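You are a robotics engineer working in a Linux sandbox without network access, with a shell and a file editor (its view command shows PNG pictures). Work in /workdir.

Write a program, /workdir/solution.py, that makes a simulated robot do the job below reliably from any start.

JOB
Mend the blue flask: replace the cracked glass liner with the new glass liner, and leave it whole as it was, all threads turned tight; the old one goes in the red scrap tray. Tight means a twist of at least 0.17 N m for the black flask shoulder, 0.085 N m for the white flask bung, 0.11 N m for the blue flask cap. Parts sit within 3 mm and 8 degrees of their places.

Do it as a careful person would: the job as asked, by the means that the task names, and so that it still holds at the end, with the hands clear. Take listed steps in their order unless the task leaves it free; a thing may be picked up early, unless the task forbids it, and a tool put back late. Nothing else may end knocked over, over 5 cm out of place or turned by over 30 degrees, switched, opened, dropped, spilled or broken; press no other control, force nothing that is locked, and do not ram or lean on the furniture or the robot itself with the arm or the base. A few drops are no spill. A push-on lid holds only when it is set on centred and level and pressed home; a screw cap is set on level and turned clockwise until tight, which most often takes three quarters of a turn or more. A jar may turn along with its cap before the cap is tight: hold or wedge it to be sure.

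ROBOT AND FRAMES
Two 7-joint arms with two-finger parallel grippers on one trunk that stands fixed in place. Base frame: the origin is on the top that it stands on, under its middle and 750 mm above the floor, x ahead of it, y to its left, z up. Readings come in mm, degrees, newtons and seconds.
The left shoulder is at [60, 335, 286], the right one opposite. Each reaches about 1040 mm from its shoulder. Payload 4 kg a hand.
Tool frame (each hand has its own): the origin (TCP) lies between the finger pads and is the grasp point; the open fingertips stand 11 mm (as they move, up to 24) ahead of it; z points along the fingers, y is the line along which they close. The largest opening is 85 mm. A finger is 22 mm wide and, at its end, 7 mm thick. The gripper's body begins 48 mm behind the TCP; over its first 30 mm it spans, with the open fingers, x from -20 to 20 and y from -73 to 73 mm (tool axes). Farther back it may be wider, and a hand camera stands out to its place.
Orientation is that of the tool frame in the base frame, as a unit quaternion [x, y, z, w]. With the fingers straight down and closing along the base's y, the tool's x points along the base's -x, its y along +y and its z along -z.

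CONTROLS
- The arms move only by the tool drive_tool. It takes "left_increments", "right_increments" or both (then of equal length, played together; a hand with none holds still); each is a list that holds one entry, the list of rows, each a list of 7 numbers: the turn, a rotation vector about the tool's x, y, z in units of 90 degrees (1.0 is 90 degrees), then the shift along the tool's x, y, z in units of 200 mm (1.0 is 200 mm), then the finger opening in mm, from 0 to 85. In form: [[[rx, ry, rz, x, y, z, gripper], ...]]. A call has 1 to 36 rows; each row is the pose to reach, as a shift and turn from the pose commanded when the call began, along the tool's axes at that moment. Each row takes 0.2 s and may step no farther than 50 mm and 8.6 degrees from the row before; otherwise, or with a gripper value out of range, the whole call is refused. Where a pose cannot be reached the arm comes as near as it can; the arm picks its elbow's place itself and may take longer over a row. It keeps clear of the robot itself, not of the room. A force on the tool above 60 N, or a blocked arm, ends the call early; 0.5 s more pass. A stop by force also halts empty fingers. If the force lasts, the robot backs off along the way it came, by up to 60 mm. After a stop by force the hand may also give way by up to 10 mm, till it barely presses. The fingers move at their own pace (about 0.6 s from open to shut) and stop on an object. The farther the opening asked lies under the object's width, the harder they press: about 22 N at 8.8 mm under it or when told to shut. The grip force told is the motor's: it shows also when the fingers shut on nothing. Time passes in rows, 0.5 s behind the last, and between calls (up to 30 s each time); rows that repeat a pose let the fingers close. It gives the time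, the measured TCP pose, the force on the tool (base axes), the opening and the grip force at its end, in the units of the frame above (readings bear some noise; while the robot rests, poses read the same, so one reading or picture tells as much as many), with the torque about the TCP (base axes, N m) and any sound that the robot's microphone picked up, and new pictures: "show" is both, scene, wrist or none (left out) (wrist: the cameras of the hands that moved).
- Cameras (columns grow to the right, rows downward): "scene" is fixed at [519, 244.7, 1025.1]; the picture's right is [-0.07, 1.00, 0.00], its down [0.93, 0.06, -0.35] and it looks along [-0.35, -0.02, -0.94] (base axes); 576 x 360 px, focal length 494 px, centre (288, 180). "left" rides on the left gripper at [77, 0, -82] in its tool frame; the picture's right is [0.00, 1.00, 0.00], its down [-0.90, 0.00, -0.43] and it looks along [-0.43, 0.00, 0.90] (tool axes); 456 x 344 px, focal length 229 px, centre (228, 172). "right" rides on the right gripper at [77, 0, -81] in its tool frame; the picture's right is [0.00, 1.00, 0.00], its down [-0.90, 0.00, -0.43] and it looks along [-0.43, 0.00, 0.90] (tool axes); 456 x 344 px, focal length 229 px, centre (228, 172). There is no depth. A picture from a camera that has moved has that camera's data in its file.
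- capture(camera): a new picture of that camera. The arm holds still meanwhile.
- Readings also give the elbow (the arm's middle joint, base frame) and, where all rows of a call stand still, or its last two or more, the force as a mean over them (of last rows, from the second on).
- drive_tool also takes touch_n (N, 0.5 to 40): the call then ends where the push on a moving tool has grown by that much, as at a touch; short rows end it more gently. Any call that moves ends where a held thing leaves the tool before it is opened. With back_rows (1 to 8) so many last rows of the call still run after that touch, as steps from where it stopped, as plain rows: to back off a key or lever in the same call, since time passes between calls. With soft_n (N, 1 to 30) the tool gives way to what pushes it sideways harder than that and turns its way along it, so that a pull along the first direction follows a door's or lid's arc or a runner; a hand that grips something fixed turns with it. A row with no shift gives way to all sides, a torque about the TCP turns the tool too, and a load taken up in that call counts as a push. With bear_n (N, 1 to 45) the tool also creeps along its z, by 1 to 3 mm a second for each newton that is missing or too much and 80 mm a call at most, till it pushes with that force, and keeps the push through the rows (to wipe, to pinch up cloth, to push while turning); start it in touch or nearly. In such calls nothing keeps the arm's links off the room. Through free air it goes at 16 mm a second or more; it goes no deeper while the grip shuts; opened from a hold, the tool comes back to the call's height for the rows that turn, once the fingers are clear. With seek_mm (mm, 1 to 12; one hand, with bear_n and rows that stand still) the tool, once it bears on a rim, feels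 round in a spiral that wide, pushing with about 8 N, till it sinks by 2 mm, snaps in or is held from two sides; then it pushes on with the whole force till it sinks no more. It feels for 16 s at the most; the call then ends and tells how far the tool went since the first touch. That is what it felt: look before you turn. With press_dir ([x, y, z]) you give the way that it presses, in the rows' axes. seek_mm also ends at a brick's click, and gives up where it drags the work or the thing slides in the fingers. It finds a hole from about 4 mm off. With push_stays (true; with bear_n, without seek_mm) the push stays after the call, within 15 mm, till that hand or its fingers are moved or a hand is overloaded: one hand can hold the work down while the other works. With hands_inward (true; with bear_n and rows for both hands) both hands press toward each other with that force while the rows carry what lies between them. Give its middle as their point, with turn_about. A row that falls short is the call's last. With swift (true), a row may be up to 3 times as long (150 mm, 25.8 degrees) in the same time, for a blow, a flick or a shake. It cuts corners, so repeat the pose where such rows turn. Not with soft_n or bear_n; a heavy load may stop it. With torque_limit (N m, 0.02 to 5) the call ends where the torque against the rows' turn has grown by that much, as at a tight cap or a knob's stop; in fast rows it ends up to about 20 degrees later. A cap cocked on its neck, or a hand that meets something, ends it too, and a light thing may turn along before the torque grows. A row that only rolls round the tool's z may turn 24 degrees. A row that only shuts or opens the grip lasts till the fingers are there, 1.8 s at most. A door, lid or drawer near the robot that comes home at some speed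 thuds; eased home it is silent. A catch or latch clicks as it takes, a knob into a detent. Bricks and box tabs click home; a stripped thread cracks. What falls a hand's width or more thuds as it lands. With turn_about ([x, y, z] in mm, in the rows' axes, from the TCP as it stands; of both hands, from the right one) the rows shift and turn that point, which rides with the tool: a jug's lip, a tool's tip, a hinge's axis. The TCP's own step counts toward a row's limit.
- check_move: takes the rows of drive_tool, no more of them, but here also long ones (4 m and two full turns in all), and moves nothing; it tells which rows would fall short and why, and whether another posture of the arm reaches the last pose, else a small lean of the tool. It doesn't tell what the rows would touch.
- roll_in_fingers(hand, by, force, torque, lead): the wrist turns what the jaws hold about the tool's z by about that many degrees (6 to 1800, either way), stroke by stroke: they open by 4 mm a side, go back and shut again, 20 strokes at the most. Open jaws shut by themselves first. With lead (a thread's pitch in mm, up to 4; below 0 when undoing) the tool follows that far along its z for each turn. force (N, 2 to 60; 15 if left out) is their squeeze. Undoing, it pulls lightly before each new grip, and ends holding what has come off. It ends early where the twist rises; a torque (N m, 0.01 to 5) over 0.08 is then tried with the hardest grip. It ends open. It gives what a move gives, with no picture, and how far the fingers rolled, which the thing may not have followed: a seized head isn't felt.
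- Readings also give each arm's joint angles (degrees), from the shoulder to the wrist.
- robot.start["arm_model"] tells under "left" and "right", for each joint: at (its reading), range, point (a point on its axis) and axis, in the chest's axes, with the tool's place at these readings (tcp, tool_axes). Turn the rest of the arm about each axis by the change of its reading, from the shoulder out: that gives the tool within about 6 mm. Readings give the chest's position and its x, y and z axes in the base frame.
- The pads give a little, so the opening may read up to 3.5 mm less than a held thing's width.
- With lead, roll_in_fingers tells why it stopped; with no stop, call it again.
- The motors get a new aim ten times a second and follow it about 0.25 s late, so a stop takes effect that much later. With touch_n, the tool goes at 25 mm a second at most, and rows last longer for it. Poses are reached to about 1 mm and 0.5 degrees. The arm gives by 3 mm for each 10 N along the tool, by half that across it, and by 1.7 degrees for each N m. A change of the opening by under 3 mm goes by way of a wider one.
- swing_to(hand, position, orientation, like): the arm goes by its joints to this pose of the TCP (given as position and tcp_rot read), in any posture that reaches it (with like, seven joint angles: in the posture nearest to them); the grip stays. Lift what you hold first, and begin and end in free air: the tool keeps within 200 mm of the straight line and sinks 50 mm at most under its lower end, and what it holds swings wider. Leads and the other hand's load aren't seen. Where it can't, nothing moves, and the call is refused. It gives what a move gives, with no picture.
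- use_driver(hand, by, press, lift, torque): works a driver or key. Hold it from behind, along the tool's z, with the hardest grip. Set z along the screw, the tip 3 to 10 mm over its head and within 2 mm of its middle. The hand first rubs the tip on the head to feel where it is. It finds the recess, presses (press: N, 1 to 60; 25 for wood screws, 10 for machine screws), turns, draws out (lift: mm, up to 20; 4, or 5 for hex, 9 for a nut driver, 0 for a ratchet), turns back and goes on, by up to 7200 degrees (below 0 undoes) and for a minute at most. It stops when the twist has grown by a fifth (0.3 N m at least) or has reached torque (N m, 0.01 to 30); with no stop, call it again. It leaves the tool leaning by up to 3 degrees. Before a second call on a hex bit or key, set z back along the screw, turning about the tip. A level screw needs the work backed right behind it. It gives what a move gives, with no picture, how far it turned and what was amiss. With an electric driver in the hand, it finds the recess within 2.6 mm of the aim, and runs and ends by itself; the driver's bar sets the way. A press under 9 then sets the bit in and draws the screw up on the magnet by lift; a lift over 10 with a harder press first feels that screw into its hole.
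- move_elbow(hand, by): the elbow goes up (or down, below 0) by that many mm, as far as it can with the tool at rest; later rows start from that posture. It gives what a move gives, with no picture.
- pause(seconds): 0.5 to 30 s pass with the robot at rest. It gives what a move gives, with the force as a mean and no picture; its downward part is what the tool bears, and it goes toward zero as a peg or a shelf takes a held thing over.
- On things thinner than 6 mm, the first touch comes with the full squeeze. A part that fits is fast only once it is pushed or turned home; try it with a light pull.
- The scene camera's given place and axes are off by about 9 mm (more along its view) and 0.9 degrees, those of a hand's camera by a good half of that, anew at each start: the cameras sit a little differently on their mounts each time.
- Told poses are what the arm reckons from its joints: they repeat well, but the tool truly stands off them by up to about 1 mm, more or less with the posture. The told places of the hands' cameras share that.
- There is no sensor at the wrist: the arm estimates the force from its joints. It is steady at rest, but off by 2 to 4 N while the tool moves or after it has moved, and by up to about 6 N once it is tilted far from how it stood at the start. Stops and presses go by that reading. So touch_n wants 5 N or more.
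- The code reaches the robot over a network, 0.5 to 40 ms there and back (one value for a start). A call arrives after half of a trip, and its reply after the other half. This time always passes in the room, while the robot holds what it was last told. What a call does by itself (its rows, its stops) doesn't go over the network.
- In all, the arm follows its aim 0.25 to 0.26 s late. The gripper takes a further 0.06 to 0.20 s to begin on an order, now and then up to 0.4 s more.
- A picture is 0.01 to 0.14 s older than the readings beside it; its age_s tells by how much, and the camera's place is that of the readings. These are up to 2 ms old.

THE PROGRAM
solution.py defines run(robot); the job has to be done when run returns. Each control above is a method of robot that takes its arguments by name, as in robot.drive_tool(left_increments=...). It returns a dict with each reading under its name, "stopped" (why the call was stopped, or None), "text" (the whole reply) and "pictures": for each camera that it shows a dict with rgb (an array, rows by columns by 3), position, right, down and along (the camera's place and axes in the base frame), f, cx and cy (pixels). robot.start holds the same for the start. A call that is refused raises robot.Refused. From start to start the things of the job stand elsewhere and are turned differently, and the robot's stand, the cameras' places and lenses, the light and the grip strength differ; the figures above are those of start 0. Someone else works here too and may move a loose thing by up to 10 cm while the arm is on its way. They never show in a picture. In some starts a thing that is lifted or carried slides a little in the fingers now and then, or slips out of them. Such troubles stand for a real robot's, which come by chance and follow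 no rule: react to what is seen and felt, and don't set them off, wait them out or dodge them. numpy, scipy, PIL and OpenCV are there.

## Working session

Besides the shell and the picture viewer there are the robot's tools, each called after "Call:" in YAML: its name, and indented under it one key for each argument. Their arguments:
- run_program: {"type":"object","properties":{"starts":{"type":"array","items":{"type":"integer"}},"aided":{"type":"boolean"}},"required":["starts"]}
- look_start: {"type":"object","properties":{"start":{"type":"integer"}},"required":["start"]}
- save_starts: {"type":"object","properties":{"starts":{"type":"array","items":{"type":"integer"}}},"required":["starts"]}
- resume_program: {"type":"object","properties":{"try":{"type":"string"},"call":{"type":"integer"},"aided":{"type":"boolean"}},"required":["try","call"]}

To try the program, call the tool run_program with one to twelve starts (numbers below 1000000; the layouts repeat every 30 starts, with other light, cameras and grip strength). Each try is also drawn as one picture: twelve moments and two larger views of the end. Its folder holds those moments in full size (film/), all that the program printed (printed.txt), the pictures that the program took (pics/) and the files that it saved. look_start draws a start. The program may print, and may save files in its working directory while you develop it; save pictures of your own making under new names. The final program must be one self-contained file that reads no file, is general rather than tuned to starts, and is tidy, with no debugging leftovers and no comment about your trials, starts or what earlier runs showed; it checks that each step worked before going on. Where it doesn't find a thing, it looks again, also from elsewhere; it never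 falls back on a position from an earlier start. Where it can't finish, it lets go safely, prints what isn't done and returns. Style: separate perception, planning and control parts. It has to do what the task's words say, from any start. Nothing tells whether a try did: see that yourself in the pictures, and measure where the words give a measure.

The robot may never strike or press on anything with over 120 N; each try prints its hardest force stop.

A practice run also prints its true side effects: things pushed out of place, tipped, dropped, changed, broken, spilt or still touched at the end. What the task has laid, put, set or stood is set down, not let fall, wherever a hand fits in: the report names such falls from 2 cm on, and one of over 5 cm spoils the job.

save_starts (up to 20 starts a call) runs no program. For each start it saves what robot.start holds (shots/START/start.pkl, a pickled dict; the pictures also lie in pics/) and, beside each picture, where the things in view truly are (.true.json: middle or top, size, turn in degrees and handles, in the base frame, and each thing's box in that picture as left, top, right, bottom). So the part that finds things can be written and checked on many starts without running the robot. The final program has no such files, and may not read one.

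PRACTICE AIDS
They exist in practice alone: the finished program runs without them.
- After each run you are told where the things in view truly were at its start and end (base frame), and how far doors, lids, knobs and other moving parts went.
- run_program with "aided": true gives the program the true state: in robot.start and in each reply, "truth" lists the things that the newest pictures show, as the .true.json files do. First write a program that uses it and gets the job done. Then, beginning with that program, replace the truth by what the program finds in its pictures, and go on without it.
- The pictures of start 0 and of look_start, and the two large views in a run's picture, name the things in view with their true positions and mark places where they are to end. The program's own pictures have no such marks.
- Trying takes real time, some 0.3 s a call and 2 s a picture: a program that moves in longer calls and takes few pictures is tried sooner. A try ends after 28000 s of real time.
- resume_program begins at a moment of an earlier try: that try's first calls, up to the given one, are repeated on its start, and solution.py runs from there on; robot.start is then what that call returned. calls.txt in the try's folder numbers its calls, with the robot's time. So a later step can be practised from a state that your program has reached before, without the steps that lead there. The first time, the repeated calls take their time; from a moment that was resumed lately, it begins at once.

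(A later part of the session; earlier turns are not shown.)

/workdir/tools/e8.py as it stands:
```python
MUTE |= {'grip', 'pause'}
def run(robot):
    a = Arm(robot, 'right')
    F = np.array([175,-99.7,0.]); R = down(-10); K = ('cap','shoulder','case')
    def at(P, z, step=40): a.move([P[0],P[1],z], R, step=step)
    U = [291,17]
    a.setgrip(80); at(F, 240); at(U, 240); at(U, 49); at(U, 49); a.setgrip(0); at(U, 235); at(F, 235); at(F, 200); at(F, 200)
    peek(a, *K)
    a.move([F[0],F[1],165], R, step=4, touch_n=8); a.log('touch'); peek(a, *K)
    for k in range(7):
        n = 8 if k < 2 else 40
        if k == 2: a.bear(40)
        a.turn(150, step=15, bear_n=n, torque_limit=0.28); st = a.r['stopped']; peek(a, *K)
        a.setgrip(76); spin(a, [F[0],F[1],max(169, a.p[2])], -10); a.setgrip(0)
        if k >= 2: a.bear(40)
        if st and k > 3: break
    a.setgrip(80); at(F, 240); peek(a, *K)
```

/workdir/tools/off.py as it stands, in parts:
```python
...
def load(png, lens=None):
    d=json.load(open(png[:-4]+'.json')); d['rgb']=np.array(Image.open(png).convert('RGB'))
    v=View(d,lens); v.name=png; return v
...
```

```bash
cd /workdir && cat src/c_planning.py src/d_control.py
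```

```text
# ----------------------------------------------------------------------------
# Planning
# ----------------------------------------------------------------------------

UPPER_ARM, FOREARM, WRIST_TO_TCP = 420.8, 314.4, 309.5
FOLDED, STRETCHED = 252.0, 728.0        # shoulder to wrist
WRIST_BEND = 112.0
# The wrist's roll runs out where the hand camera is toward the arm's own foot,
# so a yaw is counted from the bearing of the arm and kept within this range.
ROLL_RANGE = (-310.0, -50.0)
SAFE_GAP = 6.0
SHUT, WIDE = 0.0, 85.0
# Heights of the TCP: over the flask, with a liner in the hand, and over everything.
CRUISE, HOIST, ALOFT = 235.0, 330.0, 420.0

MAST = [((0, 0, 0), (0, 0, 80), 48), ((-80, 0, 105), (50, 0, 105), 30),
        ((-10, 0, 110), (-165, 0, 730), 24)]
MAST_RING = Post(np.array([-45.0, 0.0]), 60.0, 0.0)     # looks much like a liner's mouth

# An upright line on which a hand works, and the things that it may come near there.
Stand = namedtuple("Stand", "xy heights opening ignore", defaults=((),))


def height_to_carry(load):
    """The height of the TCP at which a load passes over the open flask."""
    return min(HOIST, max(CRUISE, 200.0 + load.hang)) if load else CRUISE


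def hand_spheres(point, axes, opening, load=None):
    """The hand and what hangs from it, as (centres, radii)."""
    fingers = [(0, side * y, z, radius) for side in (-1, 1) for y, z, radius in (
        (opening / 2 + 2, 8, 11), (opening / 2 + 10, -18, 16), (opening / 4 + 36, -58, 24))]
    body = [(0, 0, -100, 44), (-22, 0, -115, 34), (0, 0, -150, 42), (0, 0, -200, 42),
            (0, 0, -255, 48), (0, 0, -310, 52)]
    cameras = [(82, 0, -100, 25), (58, 28, -163, 24), (58, -28, -163, 24)]
    spheres = np.array(fingers + body + cameras, float)
    centres, radii = point + spheres[:, :3] @ axes.T, spheres[:, 3]
    drops = np.arange(load.hang - load.radius, 0.0, -25.0) if load else np.zeros(0)
    return (np.vstack([centres, point - drops[:, None] * UP]),
            np.append(radii, [load.radius for _ in drops]))


def gap_to_capsules(centres, radii, capsules):
    a, b, thick = (np.array(column, float) for column in zip(*capsules))
    line, offset = b - a, centres[:, None] - a
    part = np.clip((offset * line).sum(-1) / np.maximum((line * line).sum(-1), 1e-9), 0, 1)
    gaps = np.linalg.norm(offset - part[..., None] * line, axis=-1) - thick - radii[:, None]
    return float(gaps.min())


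def gap_to_posts(centres, radii, posts):
    """posts: rows of x, y, radius and height of things that stand on the bench."""
    if not len(posts):
        return math.inf
    aside = np.linalg.norm(centres[:, None, :2] - posts[:, :2], axis=-1) - posts[:, 2]
    above = centres[:, None, 2] - posts[:, 3]
    gaps = np.where(aside > 0, np.hypot(aside, np.maximum(above, 0)), np.maximum(aside, above))
    return float((gaps - radii[:, None]).min())


def longest_run(values, passes):
    """The longest unbroken run of values that pass a test."""
    runs, count = ndimage.label([passes(value) for value in values])
    return values[runs == 1 + np.argmax(np.bincount(runs)[1:])] if count else values[:0]


class Arm:
    """What one arm can reach, with its elbow held high."""

    def __init__(self, side, start):
        model = start["arm_model"][side]
        self.outward = 1.0 if side == "left" else -1.0
        self.foot = (np.array(model["point"][0]) + start["chest position"])[:2]
        self.shoulder = at(self.foot, model["point"][1][2] + start["chest position"][2])

    def bearing(self, xy):
        return bearing(np.asarray(xy)[:2] - self.foot)

    def yaws(self, xy, step=10.0):
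        """The yaws that the wrist allows over a place."""
        return self.bearing(xy) + np.arange(ROLL_RANGE[0], ROLL_RANGE[1] + 1, step)

    def rest(self):
        """A pose high up and out of the other arm's way."""
        direction = 45.0 * self.outward
        return Pose(at(self.foot + 280.0 * heading(direction), 450.0), direction - 180.0)

    def elbow(self, wrist):
        line = wrist - self.shoulder
        span = np.clip(np.linalg.norm(line), FOLDED - 40, STRETCHED)
        along = line / np.linalg.norm(line)
        across = UP - along * along[2]
        across /= max(np.linalg.norm(across), 1e-6)
        ahead = (UPPER_ARM ** 2 - FOREARM ** 2 + span ** 2) / (2 * span)
        return self.shoulder + along * ahead + across * math.sqrt(UPPER_ARM ** 2 - ahead ** 2)

    def slack(self, point, axes):
        """How far a pose lies inside the arm's reach; below 0 it is outside."""
        wrist = point - WRIST_TO_TCP * axes[:, 2]
        span = distance(wrist, self.shoulder)
        forearm = wrist - self.elbow(wrist)
        bend = math.degrees(math.acos(np.clip(forearm @ axes[:, 2] / np.linalg.norm(forearm), -1, 1)))
        return min(span - FOLDED, STRETCHED - span, 3.0 * (WRIST_BEND - bend))

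    def eased(self, pose):
        """(point, axes) of a pose, tipped toward or away from the arm just enough to be in reach."""
        axes = attitude(pose.yaw, pose.lean)
        hinge = at(heading(self.bearing(pose.point) + 90.0), 0.0)
        for angle in sorted(np.arange(-30.0, 30.1, 0.5), key=abs):
            tipped = Rotation.from_rotvec(angle * hinge, degrees=True).as_matrix() @ axes
            if self.slack(pose.point, tipped) >= 0:
                return pose.point, tipped
        return pose.point, axes

    def links(self, pose):
        """Upper arm, forearm and hand as capsules."""
        wrist = at(pose.point, pose.point[2] + WRIST_TO_TCP)
        elbow = self.elbow(wrist)
        return [(self.shoulder, elbow, 46.0), (elbow, wrist, 50.0), (wrist, pose.point, 90.0)]


class Planner:
    """Chooses arms, grips, places and paths among the things that are known to be there."""

    def __init__(self, start):
        self.arms = {side: Arm(side, start) for side in ("left", "right")}
        self.resting = {side: arm.links(arm.rest()) for side, arm in self.arms.items()}
        self.fixtures = MAST + [(at(arm.foot, 0.0), arm.shoulder, 50.0) for arm in self.arms.values()]
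        self.things = {}
        self.clutter = np.zeros((0, 4))

    def place_of(self, name):
        return self.things[name][0].xy

    def posts(self, ignore=()):
        return [post for name, group in self.things.items() if name not in ignore for post in group]

    def sides_by_distance(self, xy):
        return sorted(self.arms, key=lambda side: distance(self.arms[side].foot, xy))

    def take_clutter(self, clutter):
        """Keep the clutter that is none of the known things."""
        for post in self.posts() + [Post(np.array(foot[:2]), size + 20.0, 0.0) for foot, _, size in self.fixtures]:
            clutter = clutter[np.linalg.norm(clutter[:, :2] - post.xy, axis=1) > post.radius + 10.0]
        self.clutter = clutter

    def gap(self, side, point, axes, opening, ignore=(), load=None):
        """The least gap from the hand to the robot and the known things, the other arm at rest."""
        centres, radii = hand_spheres(point, axes, opening, load)
        robot = self.fixtures + self.resting["right" if side == "left" else "left"]
        posts = np.reshape([(*post.xy, post.radius, post.top) for post in self.posts(ignore)], (-1, 4))
        return min(gap_to_capsules(centres, radii, robot), gap_to_posts(centres, radii, posts))

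    def room(self, point, axes, opening, load=None):
        """The least gap from the hand to the clutter."""
        near = np.abs(self.clutter[:, :2] - point[:2]).max(1) < 170.0
        return gap_to_posts(*hand_spheres(point, axes, opening, load), self.clutter[near])

    def grade(self, side, stand, yaw, lean=0.0):
        """The lesser of slack and spare gap at a stand; below 0 it cannot be worked."""
        axes = attitude(yaw, lean)
        return min(min(self.arms[side].slack(at(stand.xy, z), axes),
                       self.gap(side, at(stand.xy, z), axes, stand.opening, stand.ignore) - SAFE_GAP)
                   for z in stand.heights)

    def best_yaw(self, side, stand, lean=0.0):
        """(grade, room, yaw) for the yaw that leaves the hand most space at a stand."""
        arm, lowest = self.arms[side], at(stand.xy, min(stand.heights))
        options = [(self.grade(side, stand, yaw, lean),
                    self.room(lowest, attitude(yaw, lean), stand.opening), yaw)
                   for yaw in arm.yaws(stand.xy)]
        return max(options, key=lambda option: (
            option[0] >= 0, 2.0 * min(option[0], 30.0) + min(option[1], 30.0)
            - 0.05 * abs(option[2] - arm.bearing(stand.xy) + 180.0)))

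    def yaw_at(self, side, stand, lean=0.0):
        grade, _, yaw = self.best_yaw(side, stand, lean)
        if grade < -SAFE_GAP:
            raise Failure(f"the {side} hand has no room to work at {np.round(stand.xy)}")
        return yaw

    def stroke(self, side, stand, widest=120.0):
        """(low, high): the yaws between which a hand turns a thread, or None."""
        arm = self.arms[side]
        yaws = longest_run(arm.yaws(stand.xy, 5.0), lambda yaw: self.grade(side, stand, yaw) >= 0)[1:-1]
        if len(yaws) < 7:
            return None
        half = min(yaws[-1] - yaws[0], widest) / 2
        middle = np.clip(arm.bearing(stand.xy) - 180.0, yaws[0] + half, yaws[-1] - half)
        return middle - half, middle + half

    def turner(self, stand):
        """The side that turns a thread most easily."""
        def ease(side):
            stroke = self.stroke(side, stand)
            if stroke is None:
                return -math.inf
            slack = self.arms[side].slack(at(stand.xy, min(stand.heights)), attitude(stroke[0]))
            return stroke[1] - stroke[0] + 2.0 * min(slack, 50.0)

        side = max(self.sides_by_distance(stand.xy), key=ease)
        if ease(side) == -math.inf:
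            raise Failure("no hand can turn the flask's top")
        return side

    def carrier(self, sides, load, *stands):
        """(side, lean) for a hand that works at all the stands with one lean."""
        options = [(min(30.0, *(self.best_yaw(side, stand, lean)[0] for stand in stands)), side, lean)
                   for side in sides for lean in ((0.0,) if load.drum else (0.0, 8.0, 16.0, 24.0))]
        grade, side, lean = max(options, key=lambda option: (option[0] >= 0, option[0] - 1.3 * option[2]))
        if grade < -SAFE_GAP:
            raise Failure(f"no hand can carry {load.name} from where it is")
        return side, lean

    def parking(self, side, load, near):
        """A free place on the bench where a hand can set a load down, or None."""
        arm = self.arms[side]
        places = grid(near, 560.0, 14.0).reshape(-1, 2)
        spans = np.linalg.norm(places - arm.foot, axis=1)
        places = places[(spans > 275.0) & (spans < 660.0) & (places[:, 0] > arm.foot[0])]
        free = cKDTree(self.clutter[:, :2]).query(places)[0]
        cost = np.linalg.norm(places - near, axis=1) - 2.0 * np.minimum(free, 100.0)
        for post in self.posts():
            apart = np.linalg.norm(places - post.xy, axis=1)
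            free = np.minimum(free, apart - max(post.radius, 45.0))
        if NEW_LINER.name in self.things:
            cost -= 1.5 * np.minimum(np.linalg.norm(places - self.place_of(NEW_LINER.name), axis=1), 220.0)
        for xy in places[free > 55.0][np.argsort(cost[free > 55.0])][:60]:
            grade, room, _ = self.best_yaw(side, Stand(xy, (load.hang, 120.0), load.opening))
            if grade >= 10.0 and room >= 10.0:
                return xy
        return None

    def viewpoints(self, side, xy, z):
        """Three poses from which a hand sees a place from different sides, or none."""
        arm = self.arms[side]

        def free(pose):
            point, axes = arm.eased(pose)
            return (arm.slack(point, axes) >= 0 and axes[2, 2] < -0.95
                    and self.gap(side, point, axes, WIDE) >= SAFE_GAP)

        for ahead in (0.0, 30.0, 60.0, 90.0):
            point = at(xy + (ahead, 0.0), z)
            yaws = longest_run(arm.yaws(point), lambda yaw: free(Pose(point, yaw)))
            if len(yaws) >= 8:
                return [Pose(point, yaw) for yaw in np.linspace(yaws[0], yaws[-1], 3)]
        return []

    def lookouts(self, side, xy):
        """High poses that overlook an arm's part of the bench, the nearest to a place first."""
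        arm = self.arms[side]
        poses = [Pose(at(arm.foot + radius * heading(direction), ALOFT), direction - 180.0 + roll)
                 for direction in range(-70, 71, 35) for radius, roll in ((260.0, 0.0), (340.0, 70.0))]
        return sorted((pose for pose in poses
                       if self.grade(side, Stand(pose.point[:2], (ALOFT,), WIDE), pose.yaw) >= 0),
                      key=lambda pose: distance(pose.point[:2], xy))

    def path(self, side, begin, end, height, opening, ignore=(), load=None):
        """Poses that rise to a height, cross over and sink again."""
        arm = self.arms[side]
        keep_off = min(230.0, *(distance(pose.point[:2], arm.foot) for pose in (begin, end)))
        rolls = [pose.yaw - arm.bearing(pose.point) for pose in (begin, end)]

        def crossing(part, turning, level, bulge):
            first, last = (at(pose.point, max(level, pose.point[2])) for pose in (begin, end))
            point = first + part * (last - first) + (bulge * math.sin(math.pi * part), 0.0, 0.0)
            stretch = max(1.0, keep_off / distance(point[:2], arm.foot))
            point = at(arm.foot + (point[:2] - arm.foot) * stretch, point[2])
            return Pose(point, arm.bearing(point) + np.interp(part, turning, rolls),
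                        np.interp(part, turning, (begin.lean, end.lean)))

        def crowding(poses):
            spots = [arm.eased(pose) for pose in poses]
            return sum(3.0 * max(0.0, 20.0 - self.gap(side, *spot, opening, ignore, load))
                       + max(0.0, -self.room(*spot, opening, load)) for spot in spots)

        best = None
        for level, bulge in ((height, 0.0), (height, 50.0), (height, 110.0), (max(height, HOIST), 0.0)):
            for turning in ((0.0, 1.0), (0.0, 0.1), (0.9, 1.0), (0.4, 0.6)):
                parts = np.union1d(np.linspace(0.0, 1.0, 11), np.linspace(*turning, 9))
                poses = [crossing(part, turning, level, bulge) for part in parts]
                cost = crowding(poses) / len(poses)
                if cost == 0.0:
                    return poses + [end]
                cost += 0.02 * (bulge + level - height) + 0.5 * (turning != (0.0, 1.0))
                if best is None or cost < best[0]:
                    best = cost, poses
        return best[1] + [end]
# ----------------------------------------------------------------------------
# Control
# ----------------------------------------------------------------------------

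MAX_CALLS = 1500
MAX_ROWS, ROW_SHIFT, ROW_TURN = 36, 40.0, 8.0


class Link:
    """The calls to the robot and its latest readings."""

    def __init__(self, robot):
        self.robot = robot
        self.readings = dict(robot.start)
        self.calls_left = MAX_CALLS

    def call(self, name, **arguments):
        self.calls_left -= 1
        if self.calls_left < 0:
            raise Failure("the job takes far too long")
        try:
            reply = getattr(self.robot, name)(**arguments)
        except self.robot.Refused as refusal:
            raise Failure(f"the robot refused {name}: {refusal}") from None
        self.readings.update(reply)
        return reply

    def look(self, camera, lens=None):
        return View(self.call("capture", camera=camera)["pictures"][camera], lens)


class Hand:
    """Moves one hand.  `pose` is where it is meant to be; rows count from `aim`."""

    def __init__(self, link, planner, side):
        self.link, self.planner, self.side = link, planner, side
        self.arm = planner.arms[side]
        self.lens = Lens()
        self.opening, self.load, self.at_rest = WIDE, None, False
        self.aim, self.pose = (self.point, self.axes), Pose(self.point, self.yaw)

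    def reading(self, name):
        return self.link.readings[f"{self.side}_{name}"]

    @property
    def point(self):
        return np.array(self.reading("position"), float)

    @property
    def axes(self):
        return Rotation.from_quat(self.reading("tcp_rot")).as_matrix()

    @property
    def yaw(self):
        """The measured yaw, counted as the wrist has wound it."""
        wound = self.arm.bearing(self.point) - self.arm.outward * self.reading("joint angles")[6] - 180.0
        return wound + wrapped(bearing(self.axes[:, 1]) - 90.0 - wound)

    def take_reading(self):
        """Go on from where the hand is measured to be."""
        self.aim, self.pose = (self.point, self.axes), Pose(self.point, self.yaw, self.pose.lean)

    def holds(self, load):
        return load.widths[0] <= self.reading("grip_width") <= load.widths[1] and self.opening == SHUT

    def check_load(self):
        if self.load and not self.holds(self.load):
            lost, self.load = self.load, None
            raise Slipped(f"{lost.name} slipped out of the fingers")

    def look(self):
        return self.link.look(self.side, self.lens)

    def look_from(self, pose):
        self.travel(pose, min(pose.point[2], HOIST))
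        return self.look()

    # -- rows

    def play(self, rows, **options):
        """Run rows of a turn (degrees) and a shift (mm); gives the reason if they were cut short."""
        self.at_rest = False
        rows = [[*map(float, np.divide(turn, 90.0)), *map(float, np.divide(shift, 200.0)), self.opening]
                for turn, shift in rows]
        stopped = self.link.call("drive_tool", **{f"{self.side}_increments": [rows]}, **options)["stopped"]
        if stopped:
            self.take_reading()
        return stopped

    def stay(self, rows=1, **options):
        return self.play([(np.zeros(3), np.zeros(3))] * rows, **options)

    def move(self, poses, step=ROW_SHIFT, **options):
        """Run through poses on straight lines; gives the reason if that was cut short."""
        spots = stepped(self.aim, [self.arm.eased(pose) for pose in poses], step)
        while spots:
            point, axes = self.aim
            rows = [(turn_between(axes, turned), axes.T @ (place - point)) for place, turned in spots]
            count = next((k for k, row in enumerate(rows) if np.linalg.norm(row[0]) > 170.0), len(rows))
            count = min(count, MAX_ROWS)
            stopped = self.play(rows[:count], **options)
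            if stopped:
                return stopped
            self.aim, spots = spots[count - 1], spots[count:]
        self.pose = poses[-1]
        return None

    # -- moves in free air

    def follow(self, route, tolerance=1.0, step=ROW_SHIFT):
        """Follow the poses that route() gives, and make sure that the last one is reached."""
        for _ in range(4):
            poses = route()
            stopped = self.move(poses, step)
            self.check_load()
            if not stopped:
                return self.settle(tolerance)
            if "left the tool" not in stopped:
                break
        raise Failure(f"the {self.side} arm is held up on its way: {stopped}")

    def settle(self, tolerance):
        point, axes = self.aim
        for attempt in range(4):
            off = distance(self.point, point), np.linalg.norm(turn_between(self.axes, axes))
            if max(off) <= tolerance:
                return
            if attempt == 0:
                self.stay()
            else:
                self.aim = self.point, self.axes
                self.move([self.pose] * 2)
        if distance(self.point, point) > tolerance + 3.0:
            self.take_reading()
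            raise Failure(f"the {self.side} hand does not get to {point.round()}")

    def go(self, pose, tolerance=1.0, step=ROW_SHIFT):
        self.follow(lambda: [pose], tolerance, step)

    def rise(self, z, step=ROW_SHIFT):
        self.go(self.pose._replace(point=at(self.pose.point, z)), 2.5, step)

    def travel(self, pose, height, ignore=(), tolerance=2.5):
        """Go to a pose by way of a safe height, and arrive with the elbow up."""
        opening = max(self.opening, self.reading("grip_width"))
        self.follow(lambda: self.planner.path(self.side, self.pose, pose, height, opening, ignore, self.load),
                    tolerance)
        sag = self.arm.elbow(self.point - WRIST_TO_TCP * self.axes[:, 2])[2] - self.reading("elbow")[2]
        if sag > 40.0:
            self.link.call("move_elbow", hand=self.side, by=float(sag))
            self.settle(tolerance)

    def rest(self):
        """Fold the arm out of the way."""
        if not self.at_rest:
            self.travel(self.arm.rest(), 380.0, tolerance=5.0)
            self.at_rest = True

    # -- moves in touch

    def lower(self, z, step, expected=None, touch=7.0):
        """Sink to a height; gives the height at which something was met, or None.

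        A touch away from the expected height counts once it is felt a second time.
        """
        def above(height):
            return line._replace(point=at(line.point, height))

        line, met = self.pose, expected
        for _ in range(6):
            stopped = self.move([above(z)], step, touch_n=touch)
            self.check_load()
            if not stopped:
                return None
            self.pose = above(self.point[2])
            if "left the tool" in stopped:
                continue
            if met is not None and abs(self.point[2] - met) < 2.0:
                break
            met = self.point[2]
            self.move([above(met + 4.0)], 4.0)
            step = min(step, 2.0)
        return self.pose.point[2]

    def grip(self, opening):
        self.opening, self.load = float(opening), None
        if self.stay():
            self.stay()

    def take(self, load):
        """Shut the fingers; tells whether they hold the load."""
        self.grip(SHUT)
        self.load = load if self.holds(load) else None
        return self.load is not None

    def twist(self, by, push, step=12.0, **options):
        """Turn anticlockwise about the upright tool while it pushes; gives the reason of a stop."""
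        turns = np.linspace(0.0, -by, math.ceil(abs(by) / step) + 1)[1:] if by else np.zeros(7)
        stopped = self.play([((0.0, 0.0, turn), np.zeros(3)) for turn in turns], bear_n=push, **options)
        self.take_reading()
        return stopped

    def bear(self, push):
        self.twist(0.0, push)

    def let_go(self, opening):
        """Ease off a push, then open the fingers."""
        if self.reading("wrist_force")[2] > 12.0:
            self.bear(3.0)
        self.grip(opening)

    def roll(self, yaw):
        """Raise the open hand a little and turn it about the upright tool."""
        by = yaw - self.pose.yaw
        turns = np.linspace(0.0, -by, math.ceil(abs(by) / 20.0) + 1)
        self.play([((0.0, 0.0, turn), (0.0, 0.0, -8.0)) for turn in turns])
        self.take_reading()


def stepped(origin, spots, step):
    """(point, axes) along straight lines through spots, no two farther apart than a row."""
    rows = []
    for point, axes in spots:
        turn = turn_between(origin[1], axes)
        count = max(1, math.ceil(distance(point, origin[0]) / step), math.ceil(np.linalg.norm(turn) / ROW_TURN))
        rows += [(origin[0] + part * (point - origin[0]),
                  origin[1] @ Rotation.from_rotvec(part * turn, degrees=True).as_matrix())
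                 for part in np.arange(1, count + 1) / count]
        origin = point, axes
    return rows
```

```bash
cd /workdir && cat src/e_search.py src/f_job.py
```

```text
# ----------------------------------------------------------------------------
# Looking for things
# ----------------------------------------------------------------------------

class Scout:
    """Moves the cameras about, and tells the planner what they have found."""

    def __init__(self, link, planner):
        self.link, self.planner = link, planner
        self.hands = {side: Hand(link, planner, side) for side in planner.arms}
        self.flask_axis = {}        # as each hand has measured it
        self.overview = []

    def hand(self, side):
        """A hand to work with, once the other one is out of its way."""
        for other in self.hands.values():
            if other.side != side:
                other.rest()
        return self.hands[side]

    def search(self, what, spot, views, near, sides):
        """Add pictures from one place after another until spot(views) finds something."""
        found = spot(views) if views else None
        for side in sides:
            for pose in self.planner.lookouts(side, near):
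                if found is not None:
                    return found
                views.append(self.hand(side).look_from(pose))
                found = spot(views)
        if found is None:
            raise Failure(f"{what} is nowhere to be seen")
        return found

    def survey(self):
        """Find the flask, the new liner and the tray, and map the rest of the bench."""
        views = [View(self.link.readings["pictures"]["scene"])]
        for hand in sorted(self.hands.values(), key=lambda hand: -hand.arm.outward * hand.point[1]):
            hand.rest()
        views.append(self.link.look("scene"))
        xy = self.search(FLASK, spot_flask, views, (0.0, 0.0), list(self.hands))
        self.planner.things[FLASK] = flask_posts(xy, CAP.top)
        for side in self.planner.sides_by_distance(xy):
            self.study_flask(side)
        if not self.flask_axis:
            raise Failure("the flask cannot be made out from close by")
        xy = self.planner.place_of(FLASK)
        self.find_new_liner(self.overview, xy, (250.0, 480.0))
        self.find_tray(self.overview, xy, (250.0, 520.0), list(self.flask_axis))
        self.map_clutter()

    def study_flask(self, side):
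        """Measure the flask's axis from all round, and with it how the hand's camera sits."""
        xy, views = self.planner.place_of(FLASK), []
        for z, order in ((HOIST, 1), (CRUISE, -1)):
            for pose in self.planner.viewpoints(side, xy, z)[::order]:
                views.append(self.hand(side).look_from(pose))
            if not views:
                return
            places = grid(xy, 110.0, 4.0)
            xy, _ = peak(places, sum(drum_likeness(view, CAP, places) for view in views))
            xy, share = fit_outline(views, CAP, xy, calibrate=True)
            if share < 0.25:
                return
            self.planner.things[FLASK] = flask_posts(xy, CAP.top)
        self.flask_axis[side] = xy
        self.overview += views

    def map_clutter(self):
        self.planner.take_clutter(clutter_of(self.overview, self.planner.fixtures))

    def find_new_liner(self, views, near, reach):
        def spot(views):
            elsewhere = self.planner.posts([NEW_LINER.name]) + [MAST_RING]
            return spot_liner(views, near, reach, elsewhere, clutter_of(views, self.planner.fixtures))

        sides = [side for side in self.planner.sides_by_distance(near) if side in self.flask_axis]
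        self.planner.things[NEW_LINER.name] = posts_of(
            NEW_LINER, self.search(NEW_LINER.name, spot, views, near, sides))

    def find_tray(self, views, near, reach, sides):
        xy = self.search(TRAY, lambda views: spot_tray(views, near, reach), views, near, sides)
        self.planner.things[TRAY] = posts_of(OLD_LINER, xy)

    def find_again(self, hand, load):
        """Look for a load that is no longer where it was."""
        near = self.planner.place_of(load.name)
        views = [hand.look_from(pose) for pose in self.planner.viewpoints(hand.side, near, HOIST)]
        if load.drum is None:
            return self.find_new_liner(views, near, 200.0)
        drum = lowered(load.drum, load.seat)
        self.planner.things[load.name] = posts_of(load, self.search(
            load.name, lambda views: locate(views[-3:], drum, near, 200.0), views, near, [hand.side]))

    def find_parking(self, side, load):
        """Pick a free place on the bench for a load, and keep it free."""
        def spot(_):
            self.map_clutter()
            return self.planner.parking(side, load, near)

        near = self.planner.place_of(FLASK)
        self.planner.things[load.name] = posts_of(
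            load, self.search(f"a free place for {load.name}", spot, self.overview, near, [side]))


# ----------------------------------------------------------------------------
# The job
# ----------------------------------------------------------------------------

THREAD_TURN, THREAD_RISE = 540.0, 5.0
# Fingers that shut on the cap at this height can then bear on the shoulder's ledge.
# A hard push there keeps the case from turning along in its holder.
CAP_GRIP, HARD_PUSH, LIGHT_PUSH = TOP.seat + TOP.hang, 40.0, 7.0
SHOULDER_GRIP = 159.5
TIGHT_TWIST = 0.28


class Job:
    """The steps of the repair."""

    def __init__(self, robot):
        self.link = Link(robot)
        self.planner = Planner(robot.start)
        self.scout = Scout(self.link, self.planner)
        self.turner = self.tight_height = None

    def steps(self):
        return [("find the things", self.prepare),
                ("take the top off", self.remove_top),
                ("take the upper rings off", self.remove_seals),
                ("take the buffer ring off", self.remove_buffer),
                ("put the cracked liner in the scrap tray", self.scrap_old_liner),
                ("put the new liner in", self.insert_new_liner),
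                ("put the buffer ring back", self.refit_buffer),
                ("put the upper rings back", self.refit_seals),
                ("put the top back", self.refit_top),
                ("screw the top tight", self.tighten_top)]

    def prepare(self):
        self.scout.survey()
        self.turner = self.planner.turner(self.at_flask(TOP, SHOULDER_GRIP, CAP_GRIP + THREAD_RISE))
        for load in (TOP, SEALS, BUFFER):
            self.scout.find_parking(self.turner, load)

    # -- moves that the steps share

    def at_flask(self, load, *heights):
        return Stand(self.planner.place_of(FLASK), heights, load.opening, (FLASK,))

    def on_bench(self, load, name):
        return Stand(self.planner.place_of(name), (load.hang, load.hang + 90.0), load.opening, (name,))

    def flask_reaches(self, top):
        self.planner.things[FLASK] = flask_posts(self.planner.place_of(FLASK), top)

    def on_axis(self, hand, z):
        return hand.pose._replace(point=at(self.scout.flask_axis[hand.side], z))

    def over_flask(self, hand, load, lean=0.0, yaw=None):
        """Bring a hand over the flask's axis."""
        height = height_to_carry(hand.load)
        if yaw is None:
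            yaw = self.planner.yaw_at(hand.side, self.at_flask(load, load.seat + load.hang - 5.0, 215.0), lean)
        hand.travel(Pose(self.on_axis(hand, height).point, yaw, lean), height)

    def reach_down(self, hand, z):
        """Sink the open fingers along the flask's axis."""
        hand.go(self.on_axis(hand, 215.0))
        if hand.lower(z, 5.0) is not None:
            raise Failure("the fingers do not pass over the flask")
        hand.settle(0.7)

    def set_down(self, hand, load, name, floor=0.0):
        """Stand a load on the place that is kept for it."""
        stand, lean, z = self.on_bench(load, name), hand.pose.lean, load.hang + floor
        yaw = self.planner.yaw_at(hand.side, stand, lean)
        hand.travel(Pose(at(stand.xy, z + 50.0), yaw, lean), height_to_carry(load), (name,))
        hand.lower(z - 5.0, 4.0, z)
        hand.grip(load.opening)
        hand.rise(CRUISE)

    def hover(self, hand, load, lean):
        """Bring the open fingers right over a load; tells whether it is where it was."""
        stand = self.on_bench(load, load.name)
        xy, yaw = stand.xy, self.planner.yaw_at(hand.side, stand, lean)
        hand.grip(load.opening)
        hand.travel(Pose(at(xy, CRUISE), yaw, lean), CRUISE)
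        for reach in (14.0, 8.0):
            xy = locate_load(hand.look(), load, xy, reach)
            if xy is None:
                hand.rise(CRUISE)
                return False
            hand.go(Pose(at(xy, height_of(load) + 45.0), yaw, lean))
        self.planner.things[load.name] = posts_of(load, xy)
        return True

    def fetch(self, load):
        """Pick a load up from the bench and bring it over the flask; gives the hand."""
        sides = sorted(self.scout.flask_axis, key=lambda side: side != self.turner)
        for _ in range(6):
            side, lean = self.planner.carrier(sides, load, self.on_bench(load, load.name), self.at_flask(
                load, load.seat + load.hang, CASE.top + load.hang + 15.0))
            hand = self.scout.hand(side)
            if not self.hover(hand, load, lean):
                self.scout.find_again(hand, load)
                continue
            if hand.lower(load.hang, 5.0) is None and hand.take(load):
                hand.rise(load.hang + 30.0, 10.0)
                del self.planner.things[load.name]
                self.over_flask(hand, load, lean)
                return hand
            hand.grip(load.opening)
            hand.rise(CRUISE)
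        raise Failure(f"{load.name} cannot be gripped")

    # -- the thread

    def stroke(self):
        return self.planner.stroke(self.turner, self.at_flask(TOP, SHOULDER_GRIP, CAP_GRIP + THREAD_RISE))

    def regrip(self, hand, yaw, z):
        """Take the top anew, at another yaw and height."""
        hand.let_go(TOP.opening)
        hand.roll(yaw)
        hand.go(self.on_axis(hand, z)._replace(yaw=yaw))
        hand.grip(SHUT)

    def bear_on_ledge(self, hand, yaw):
        """Hold the cap and push on the shoulder's ledge; gives the height of the TCP there."""
        for _ in range(3):
            self.regrip(hand, yaw, CAP_GRIP + 2.0)
            hand.bear(HARD_PUSH)
            if hand.reading("grip_width") < 2.0 * CAP.radius + 2.0 and hand.point[2] > SHOULDER_GRIP + 2.0:
                return hand.point[2]
        raise Failure("the fingertips find no hold on the shoulder")

    def unscrew(self, hand):
        """Break the shoulder's thread loose and run it out."""
        low, high = self.stroke()
        height = self.bear_on_ledge(hand, low)
        self.tight_height = self.tight_height or height
        turned = (height - self.tight_height) / THREAD_RISE * THREAD_TURN + min(high - low, 90.0)
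        hand.twist(min(high - low, 90.0), HARD_PUSH)
        while turned < THREAD_TURN + 140.0:
            self.regrip(hand, low, SHOULDER_GRIP + THREAD_RISE * min(turned / THREAD_TURN, 1.0))
            hand.twist(high - low, LIGHT_PUSH)
            turned += high - low

    # -- taking apart

    def remove_top(self):
        hand = self.scout.hand(self.turner)
        hand.grip(TOP.opening)
        self.over_flask(hand, TOP, yaw=self.stroke()[0])
        self.reach_down(hand, CAP_GRIP + 2.0)
        loose = CAP_GRIP + THREAD_RISE
        for _ in range(3):
            self.unscrew(hand)
            self.regrip(hand, sum(self.stroke()) / 2, loose)
            if not hand.take(TOP):
                raise Failure("the top cannot be gripped")
            hand.rise(loose + 50.0, 6.0)
            hand.rise(loose + 90.0)
            view = hand.look()
            if any(ring_seated(view, ring, self.scout.flask_axis[hand.side]) for ring in (CENTRING_RING, BUFFER_RING)):
                break
            hand.lower(loose - THREAD_RISE - 2.0, 4.0)
        else:
            raise Failure("the top does not come off")
        self.flask_reaches(LIP_SEAL.top)
        self.set_down(hand, TOP, TOP.name)

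    def remove_seals(self):
        hand = self.scout.hand(self.turner)
        hand.grip(SEALS.opening)
        self.over_flask(hand, SEALS)
        self.reach_down(hand, SEALS.seat + SEALS.hang)
        if not hand.take(SEALS):
            raise Failure("the upper rings cannot be gripped")
        hand.rise(215.0, 8.0)
        hand.look()
        self.set_down(hand, SEALS, SEALS.name)

    def remove_buffer(self):
        hand = self.scout.hand(self.turner)
        hand.grip(46.0)
        self.over_flask(hand, BUFFER)
        for _ in range(4):
            self.reach_down(hand, 159.5)
            hand.grip(34.5)
            hand.move([self.on_axis(hand, 178.0)], 10.0)
            hand.move([self.on_axis(hand, 191.0)] * 2)
            if hand.take(BUFFER):
                break
            hand.grip(46.0)
        else:
            raise Failure("the buffer ring does not come off")
        hand.rise(215.0, 12.0)
        hand.look()
        self.set_down(hand, BUFFER, BUFFER.name)

    def scrap_old_liner(self):
        load = OLD_LINER
        side, lean = self.planner.carrier(
            list(self.scout.flask_axis), load, self.at_flask(load, load.seat + load.hang, 240.0, HOIST),
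            self.on_bench(load, TRAY))
        hand = self.scout.hand(side)
        hand.grip(load.opening)
        self.over_flask(hand, load, lean)
        self.reach_down(hand, load.seat + load.hang)
        if not hand.take(load):
            raise Failure("the cracked liner cannot be gripped")
        hand.rise(HOIST, 12.0)
        self.flask_reaches(CASE.top)
        self.set_down(hand, load, TRAY, TRAY_FLOOR)
        hand.look()

    # -- putting together

    def insert_new_liner(self):
        load = NEW_LINER
        hand = self.fetch(load)
        seated = load.seat + load.hang
        hand.go(self.on_axis(hand, CASE.top + load.hang + 12.0), 0.6)
        hand.look()
        met = hand.lower(seated - 4.0, 5.0, seated)
        if met is not None and met > seated + 12.0:
            raise Failure("the new liner does not go in")
        hand.grip(load.opening)
        self.flask_reaches(LIP_SEAL.top)
        hand.rise(215.0)
        hand.look()

    def refit_buffer(self):
        hand = self.fetch(BUFFER)
        hand.go(self.on_axis(hand, 200.0), 0.6)
        hand.go(self.on_axis(hand, 191.0), 0.6)
        hand.grip(41.0)
        hand.look()
        hand.lower(185.0, 3.0)
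        hand.grip(46.0)
        hand.rise(215.0)
        print("green seated", ring_seated(hand.look(), BUFFER_RING, self.scout.flask_axis[hand.side]))

    def refit_seals(self):
        hand = self.fetch(SEALS)
        seated = SEALS.seat + SEALS.hang
        hand.go(self.on_axis(hand, 200.0), 0.6)
        met = hand.lower(seated - 4.0, 3.0, seated)
        hand.grip(SEALS.opening)
        hand.rise(215.0)
        view = hand.look()
        print("seals", met, [ring_seated(view, ring, self.scout.flask_axis[hand.side])
                             for ring in (BUFFER_RING, CENTRING_RING, LIP_SEAL)])

    def refit_top(self):
        hand = self.fetch(TOP)
        loose = CAP_GRIP + THREAD_RISE
        hand.go(self.on_axis(hand, LIP_SEAL.top + TOP.hang + 8.0), 0.6)
        met = hand.lower(loose - 5.0, 4.0, loose)
        print("top", met)
        hand.grip(TOP.opening)
        self.flask_reaches(CAP.top + THREAD_RISE)

    def tighten_top(self):
        hand = self.scout.hand(self.turner)
        low, high = self.stroke()
        turned = 0.0
        while turned < THREAD_TURN - 250.0:
            self.regrip(hand, high, CAP_GRIP + THREAD_RISE * (1.0 - turned / THREAD_TURN))
            hand.twist(low - high, LIGHT_PUSH)
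            turned += high - low
        for _ in range(8):
            height = self.bear_on_ledge(hand, high)
            stopped = hand.twist(low - high, HARD_PUSH, 8.0, torque_limit=TIGHT_TWIST)
            turned += high - hand.pose.yaw
            print("tighten", height, self.tight_height, turned, stopped)
            if stopped and high - hand.pose.yaw < 15.0:
                break
        hand.let_go(TOP.opening)
        hand.rise(CRUISE)
        hand.look()
        hand.rest()
        self.link.look("scene")


def run(robot):
    job = Job(robot)
    for name, step in job.steps():
        print("STEP", name)
        try:
            step()
        except Failure as failure:
            print("FAILED", name, failure)
            return
```

```bash
cd /workdir && cat tools/log.py tools/mk.sh tools/mkexp.sh tools/q.sh tools/p.sh tools/ed.py; cat exp/lib.py; ls exp; ls; ls runs 2>/dev/null | tail
```

```text
_call = Link.call
_n = [0]
def _tr(r):
    out = []
    for t in r.get('truth') or []:
        if 'centre' in t and any(k in t['name'] for k in ('liner','ring','seal','flask cap','shoulder','case','bung','scrap')):
            w = t['name'].split(); k = w[0] if w[-1] in ('liner', 'ring', 'seal') else w[-1]
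            out.append(f"{k}:{[int(v) for v in t['centre']]}y{t['yaw']:.0f}t{t['tilt']}".replace(' ', ''))
    return ' '.join(out)
def logged(self, name, **kw):
    r = _call(self, name, **kw); _n[0] += 1
    if name == 'capture':
        print(f"#{_n[0]} look {kw['camera']} {_tr(r)}"); return r
    side = kw.get('hand') or ('left' if 'left_increments' in kw else 'right')
    n = len(kw.get(side+'_increments',[[]])[0])
    opts = {k: v for k, v in kw.items() if 'increments' not in k and k != 'hand'}
    A = Rotation.from_quat(r[side+'_tcp_rot']).as_matrix()
    keys = ('time','left_','right_','chest','pictures','stopped')
    extra = ' | '.join(l[:110] for l in r['text'].splitlines() if not l.startswith(keys) and 'joints allow' not in l)
    print(f"#{_n[0]} [{r['time']:.1f}] {name[:5] if name!='drive_tool' else ''}{side[0]} n={n} {opts or ''} p={r[side+'_position']} yaw={bearing(A[:,1])-90:.0f} tilt={math.degrees(math.acos(min(1,-A[2,2]))):.1f} F={r[side+'_wrist_force']} w={r[side+'_grip_width']} {'STOP '+r['stopped'].split('): ')[-1][:40] if r['stopped'] else ''} {extra}")
    return r
Link.call = logged
#!/bin/sh
cd /workdir
(cat src/a_base.py src/b_perception.py; echo; echo; cat src/c_planning.py; echo; echo; cat src/d_control.py src/e_search.py src/f_job.py) > solution.py
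for f in "$@"; do cat $f >> solution.py; done
python -c "import ast;ast.parse(open('solution.py').read())" && wc -l solution.py
#!/bin/sh
# mkexp.sh expfile start : solution = src + log + arm model + experiment
cd /workdir
tools/mk.sh tools/log.py >/dev/null
python - "$2" >> solution.py <<'P'
import pickle,sys
s=pickle.load(open(f'/workdir/shots/{int(sys.argv[1])%30}/start.pkl','rb'))
import numpy as np
def pl(o):
    if isinstance(o,dict): return {k:pl(v) for k,v in o.items()}
    if isinstance(o,(list,tuple,np.ndarray)): return [pl(v) for v in o]
    return o.item() if hasattr(o,'item') else o
print('ARM0 =',pl({'arm_model':s['arm_model'],'chest position':s['chest position']}))
P
cat $1 >> solution.py
#!/bin/sh
# q.sh run start : log with only the wanted truths (env K = regex of names to keep)
python - "$1" "$2" "${3:-0}" "${4:-99999}" <<'P'
import re,sys,os
keep=os.environ.get('K','green|cracked|case'); n=0
for l in open(f'/workdir/runs/{sys.argv[1]}_start{sys.argv[2]}/printed.txt'):
    l=l.rstrip()
    if l.startswith('#'): n=int(l.split()[0][1:])
    if not int(sys.argv[3])<=n<=int(sys.argv[4]): continue
    if ' look ' in l: w=l.split(); l=' '.join(w[:3]+[x for x in w[3:] if re.match(keep,x)])
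    l=re.sub(r'STOP the force on the tool changed by as much','TOUCH',l); l=re.sub(r' tilt=0\.\d','',l); l=l.replace("{'touch_n': ","t").replace("{'bear_n': ","b").replace('.0}','').replace(', ',',')
    print(re.sub(r'  +',' ',l)[:int(os.environ.get('W',170))])
P
#!/bin/sh
# p.sh run start [from [to]]
sed -e 's/ *\(left\|right\) joints allow a turn about the tool.s z of:/ Z/' -e 's/stopped in row/row/' -e 's/(\(left\|right\) hand): //' -e 's/drive //' /workdir/runs/$1_start$2/printed.txt | awk -v a=${3:-0} -v b=${4:-99999} '{ if (substr($1,1,1)=="#") n=substr($1,2)+0; if (n>=a && n<=b) print }' | cut -c1-${W:-200}
def sub(p, a, b):
    p='/workdir/src/'+p
    s=open(p).read(); assert s.count(a)==1, (p, a[:60], s.count(a)); open(p,'w').write(s.replace(a,b))
def between(p, a, b, new):
    """replace from the start of a up to (not including) b"""
    p='/workdir/src/'+p
    s=open(p).read(); assert s.count(a)==1, (p, a, s.count(a)); i=s.index(a); j=s.index(b,i+1) if b else len(s)
    open(p,'w').write(s[:i]+new+s[j:])
_quiet = [False]
def mkhand(robot, side, opening):
    link = Link(robot); planner = Planner(robot.start if 'arm_model' in robot.start else ARM0)
    hand = Hand(link, planner, side); hand.opening = opening
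    return hand
def tr(hand, key):
    for t in hand.link.readings['truth']:
        if key in t['name']: return t
def to(hand, xy, z, step=5.0, **k):
    return hand.move([hand.pose._replace(point=at(xy, z))], step, **k)
def exact(hand, xy, z, tol=0.35):
    to(hand, xy, z, 20.0)
    for k in range(8):
        if distance(hand.point[:2], xy) < tol and abs(hand.point[2]-z) < 0.7: break
        hand.aim = hand.point, hand.aim[1]
        to(hand, xy, z)
    return k
def spiral(hand, xy, z0, z1, r, turns, per=8):
    n = int(turns*per)
    hand.move([hand.pose._replace(point=at(xy + r*min(1,(k+1)/3)*heading(360.0*k/per), z0+(z1-z0)*(k+1)/n)) for k in range(n)] + [hand.pose._replace(point=at(xy, z1))], 40.0)
PARK = Pose(np.array([216.5, 817.0, 25.0]), -58.0); OFF = 16.8
def green_off(hand, axis):
    hand.grip(46.0); to(hand, axis, 205.0, 20.0)
    to(hand, axis, 159.5, touch_n=7.0)
    hand.grip(34.5); to(hand, axis, 178.0, 10.0); hand.move([hand.pose._replace(point=at(axis, 191.0))]*2); hand.grip(SHUT)
    for z in (194.0, 197.0):
        if hand.reading('grip_width') > 30: print('RESULT again', z); hand.grip(34.5); to(hand, axis, z); hand.grip(SHUT)
    if not hand.holds(BUFFER): print('RESULT not held'); return False
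    hand.move([Pose(at(axis, 215.0), -110.0), Pose(at(PARK.point, 215.0), PARK.yaw), Pose(at(PARK.point, 40.0), PARK.yaw)])
    to(hand, PARK.point[:2], 28.0); hand.grip(50.0)
    return True
def green_wall(hand, axis, z=28.5):
    to(hand, PARK.point[:2], 45.0, 20.0); hand.grip(22.0); hand.look(); ring = np.array(tr(hand,'green')['centre'][:2])
    Y = hand.axes[:2, 1]
    to(hand, ring + OFF*Y, 45.0, 20.0); to(hand, ring + OFF*Y, z, touch_n=7.0); hand.grip(SHUT)
    hand.move([Pose(at(hand.pose.point, 215.0), PARK.yaw), Pose(at(axis, 215.0), -110.0)])
cur.py
e1.py
e10.py
e2.py
e3.py
e4.py
e5.py
e6.py
e7.py
e8.py
e9.py
lib.py
exp
pics
runs
shots
solution.py
src
start0
tools
view
037_start8
038_start8
039_start8
040_start8
041_start8
042_start8
043_start8
044_start8
045_start8
046_start8
```

```bash
cd /workdir && cat exp/e9.py; echo ------; cat exp/e10.py; echo -----; cat exp/e8.py; python - <<'P'
import json,glob
f=sorted(glob.glob('/workdir/shots/8/pics/*scene*.true.json'))
print(json.dumps(json.load(open(f[0])),indent=0)[:3500])
P
```

```text
def run(robot):
    hand = mkhand(robot, 'left', SHUT)
    X, Y = hand.axes[:2, 0], hand.axes[:2, 1]
    base = np.array([175.0, 649.1])
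    for r, a in [(0,0)] + [(r, a + 20*r) for r in (0.8, 1.5, 2.2, 3.0) for a in range(0, 360, 60)]:
        xy = base + r*heading(a)
        to(hand, xy, 193.0); p = hand.point
        s = to(hand, xy, 169.0, 3.0, touch_n=7.0); q = hand.point
        hand.look()
        print('RESULT hop', r, a, np.round(p[:2]-base,1), np.round(q[:2]-base,1), q[2], bool(s), hand.reading('wrist_force'), [tr(hand,k)['centre'] + [tr(hand,k)['tilt']] for k in ('yellow','orange','cracked')])
        to(hand, hand.point[:2], 193.0)
------
def run(robot):
    hand = mkhand(robot, 'left', 56.0)
    def series(xy, z, yaws):
        for yaw in yaws:
            hand.move([Pose(at(hand.pose.point, max(z+100, hand.pose.point[2])), hand.pose.yaw), Pose(at(xy, z+100), yaw), Pose(at(xy, z), yaw)])
            hand.look(); hand.stay(); hand.look()
    series((175.0, 649.0), 211.0, (-20, -80, -140, -200))
    hand.move([Pose(at((175,649), 260), -200), Pose(at((288,580), 260), -243)])
    series((288.0, 580.0), 66.0, (-243, -200, -150))
    hand.move([Pose(at((288,580), 260), -150), Pose(at((216,818), 260), -58)])
    series((216.0, 818.0), 54.0, (-20, -58, -150))
-----
def run(robot):
    hand = mkhand(robot, 'left', SHUT); axis = np.array([175.2, 649.2])
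    X, Y = hand.axes[:2, 0], hand.axes[:2, 1]
    for dx, dy in [(0,1.5),(0,-1.5),(1.5,1.5),(-1.5,-1.5),(2.2,0),(-2.2,0),(0,2.5),(0,-2.5),(3,0)]:
        xy = axis + dx*X + (dy+OFF)*Y
        P = lambda x, y, z: hand.pose._replace(point=at(xy + x*X + y*Y, z))
        to(hand, xy + 3*Y, 197.0, 20.0)
        hand.move([P(0,3,190.7)], 2.0); f0 = hand.reading('wrist_force'); hand.look(); g1 = tr(hand, 'green')
        hand.move([P(0,1.5,190.7), P(0,0,190.7), P(1,-1,190.7), P(-1,-1.5,190.7), P(1,-2,190.7), P(-1,-2.5,190.7), P(0,-3,190.7), P(0,-3,190.7)], 2.0); f1 = hand.reading('wrist_force')
        hand.look(); g2, l2 = tr(hand, 'green'), tr(hand, 'new')
        hand.grip(16.0); to(hand, hand.pose.point[:2], 205.0, 20.0); hand.look(); g3 = tr(hand, 'green')
        print('RESULT', dx, dy, 'dip', g1['centre'], g1['tilt'], f0, 'push', g2['centre'], g2['tilt'], l2['centre'], l2['tilt'], f1, '->', g3['centre'], g3['tilt'])
        if g3['centre'][2] > 150: break
        axis = np.array(tr(hand, 'new')['centre'][:2])
        if not green_off(hand, axis): break
        axis = np.array(tr(hand, 'new')['centre'][:2])
        green_wall(hand, axis); hand.look(); axis = np.array(tr(hand, 'new')['centre'][:2])
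{
"time_s": 0.0,
"things": [
{
"name": "new glass liner",
"centre": [
58.0,
685.0,
75.0
],
"size": [
53.0,
53.0,
150.0
],
"yaw": 60.0,
"tilt": 0,
"foot_top_z": [
0.0,
150.0
],
"box": [
384,
213,
410,
260
]
},
{
"name": "black flask shoulder",
"centre": [
175.0,
650.0,
146.0
],
"size": [
64.0,
64.0,
52.0
],
"yaw": 90.0,
"tilt": 0,
"foot_top_z": [
120.0,
173.0
],
"box": [
343,
231,
370,
251
]
},
{
"name": "blue flask cap",
"centre": [
175.0,
650.0,
171.0
],
"size": [
60.0,
60.0,
48.0
],
"yaw": 90.0,
"tilt": 0,
"foot_top_z": [
147.0,
195.0
],
"box": [
345,
212,
371,
243
]
},
{
"name": "scrap tray",
"top": [
270.0,
355.0,
4.0
],
"size": [
194.0,
134.0
],
"yaw": 115.0
},
{
"name": "address label",
"centre": [
144.0,
120.0,
75.0
],
"size": [
60.0,
85.0,
0.0
],
"yaw": 90.0,
"tilt": 0,
"foot_top_z": [
74.0,
76.0
],
"box": [
229,
125,
262,
146
]
},
{
"name": "brown mailer right inner wall",
"centre": [
233.0,
-19.0,
2.0
],
"handles": [
[
233.0,
8.0,
2.0
]
],
"moves": "turns",
"axis": [
1.0,
0.0,
0.0
],
"pivot": [
233.0,
-54.0,
2.0
],
"now": 0.0,
"shut_open": [
90.0,
0.0
],
"box": [
181,
129,
221,
154
]
},
{
"name": "brown mailer right front ear",
"centre": [
329.0,
-107.0,
2.0
],
"handles": [
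[
325.0,
-86.0,
2.0
]
],
"moves": "turns",
"axis": [
1.0,
0.0,
0.0
],
"pivot": [
331.0,
-135.0,
2.0
],
"now": -0.0,
"shut_open": [
90.0,
0.0
],
"box": [
150,
131,
175,
146
]
},
{
"name": "brown mailer right wall top",
"centre": [
233.0,
-57.0,
2.0
],
"moves": "turns",
"axis": [
1.0,
0.0,
0.0
],
"pivot": [
233.0,
-61.0,
2.0
],
"now": 0.0,
"shut_open": [
90.0,
0.0
],
"box": [
180,
128,
211,
143
]
},
{
"name": "brown mailer right outer wall",
"centre": [
233.0,
-96.0,
2.0
],
"moves": "turns",
"axis": [
1.0,
0.0,
0.0
],
"pivot": [
233.0,
-132.0,
2.0
],
"now": 0.0,
"shut_open": [
90.0,
0.0
],
"box": [
169,
117,
211,
143
]
},
{
"name": "label feeder",
"centre": [
104.0,
120.0,
38.0
],
"size": [
120.0,
118.0,
75.0
],
"yaw": 90.0,
"tilt": 0,
"foot_top_z": [
0.0,
75.0
],
"box": [
232,
114,
283,
164
]
},
{
"name": "blue flask case",
"centre": [
175.0,
650.0,
69.0
],
"size": [
60.0,
60.0,
122.0
],
"yaw": 90.0,
"tilt": 0,
"foot_top_z": [
8.0,
130.0
],
"box": [
341,
242,
368,
270
]
},
{
"name": "brown mailer front wall",
"centre": [
330.0,
-230.0,
2.0
],
"moves": "turns",
"axis": [
0.0,
-1.0,
0.0
],
"pivot": [
294.0,
-230.0,
2.0
],
"now": 0.0,
"shut_open": [
90.0,
0.0
],
"box": [
125,
103,
168,
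140
]
},
{
"name": "flask leaflet",
"centre": [
-104.0,
533.0,
133.0
],
"size": [
420.0,
193.0,
265.0
],
"yaw": 89.0,
"tilt": 0,
"foot_top_z": [
0.0,
265.0
],
"box": [
327,
79,
490,
255
]
},
{
"name": "brown mailer right back ear",
"centre": [
137.0,
-107.0,
2.0
],
"handles": [
[
141.0,
-86.0,
2.0
]
],
"moves": "turns",
"axis": [
1.0,
0.0,
0.0
],
"pivot": [
135.0,
-135.0,
2.0
],
"now": 0.0,
"shut_open": [
90.0,
0.0
],
"box": [
201,
109,
222,
124
]
},
{
"name": "brown mailer",
"centre": [
233.0,
-230.0,
2.0
],
"size": [
196.0,
123.0,
3.0
],
"yaw": 90.0,
"tilt": 0,
"foot_top_z": [
0.0,
3.0
],
"box": [
143,
90,
200,
131
]
}
]
}
```

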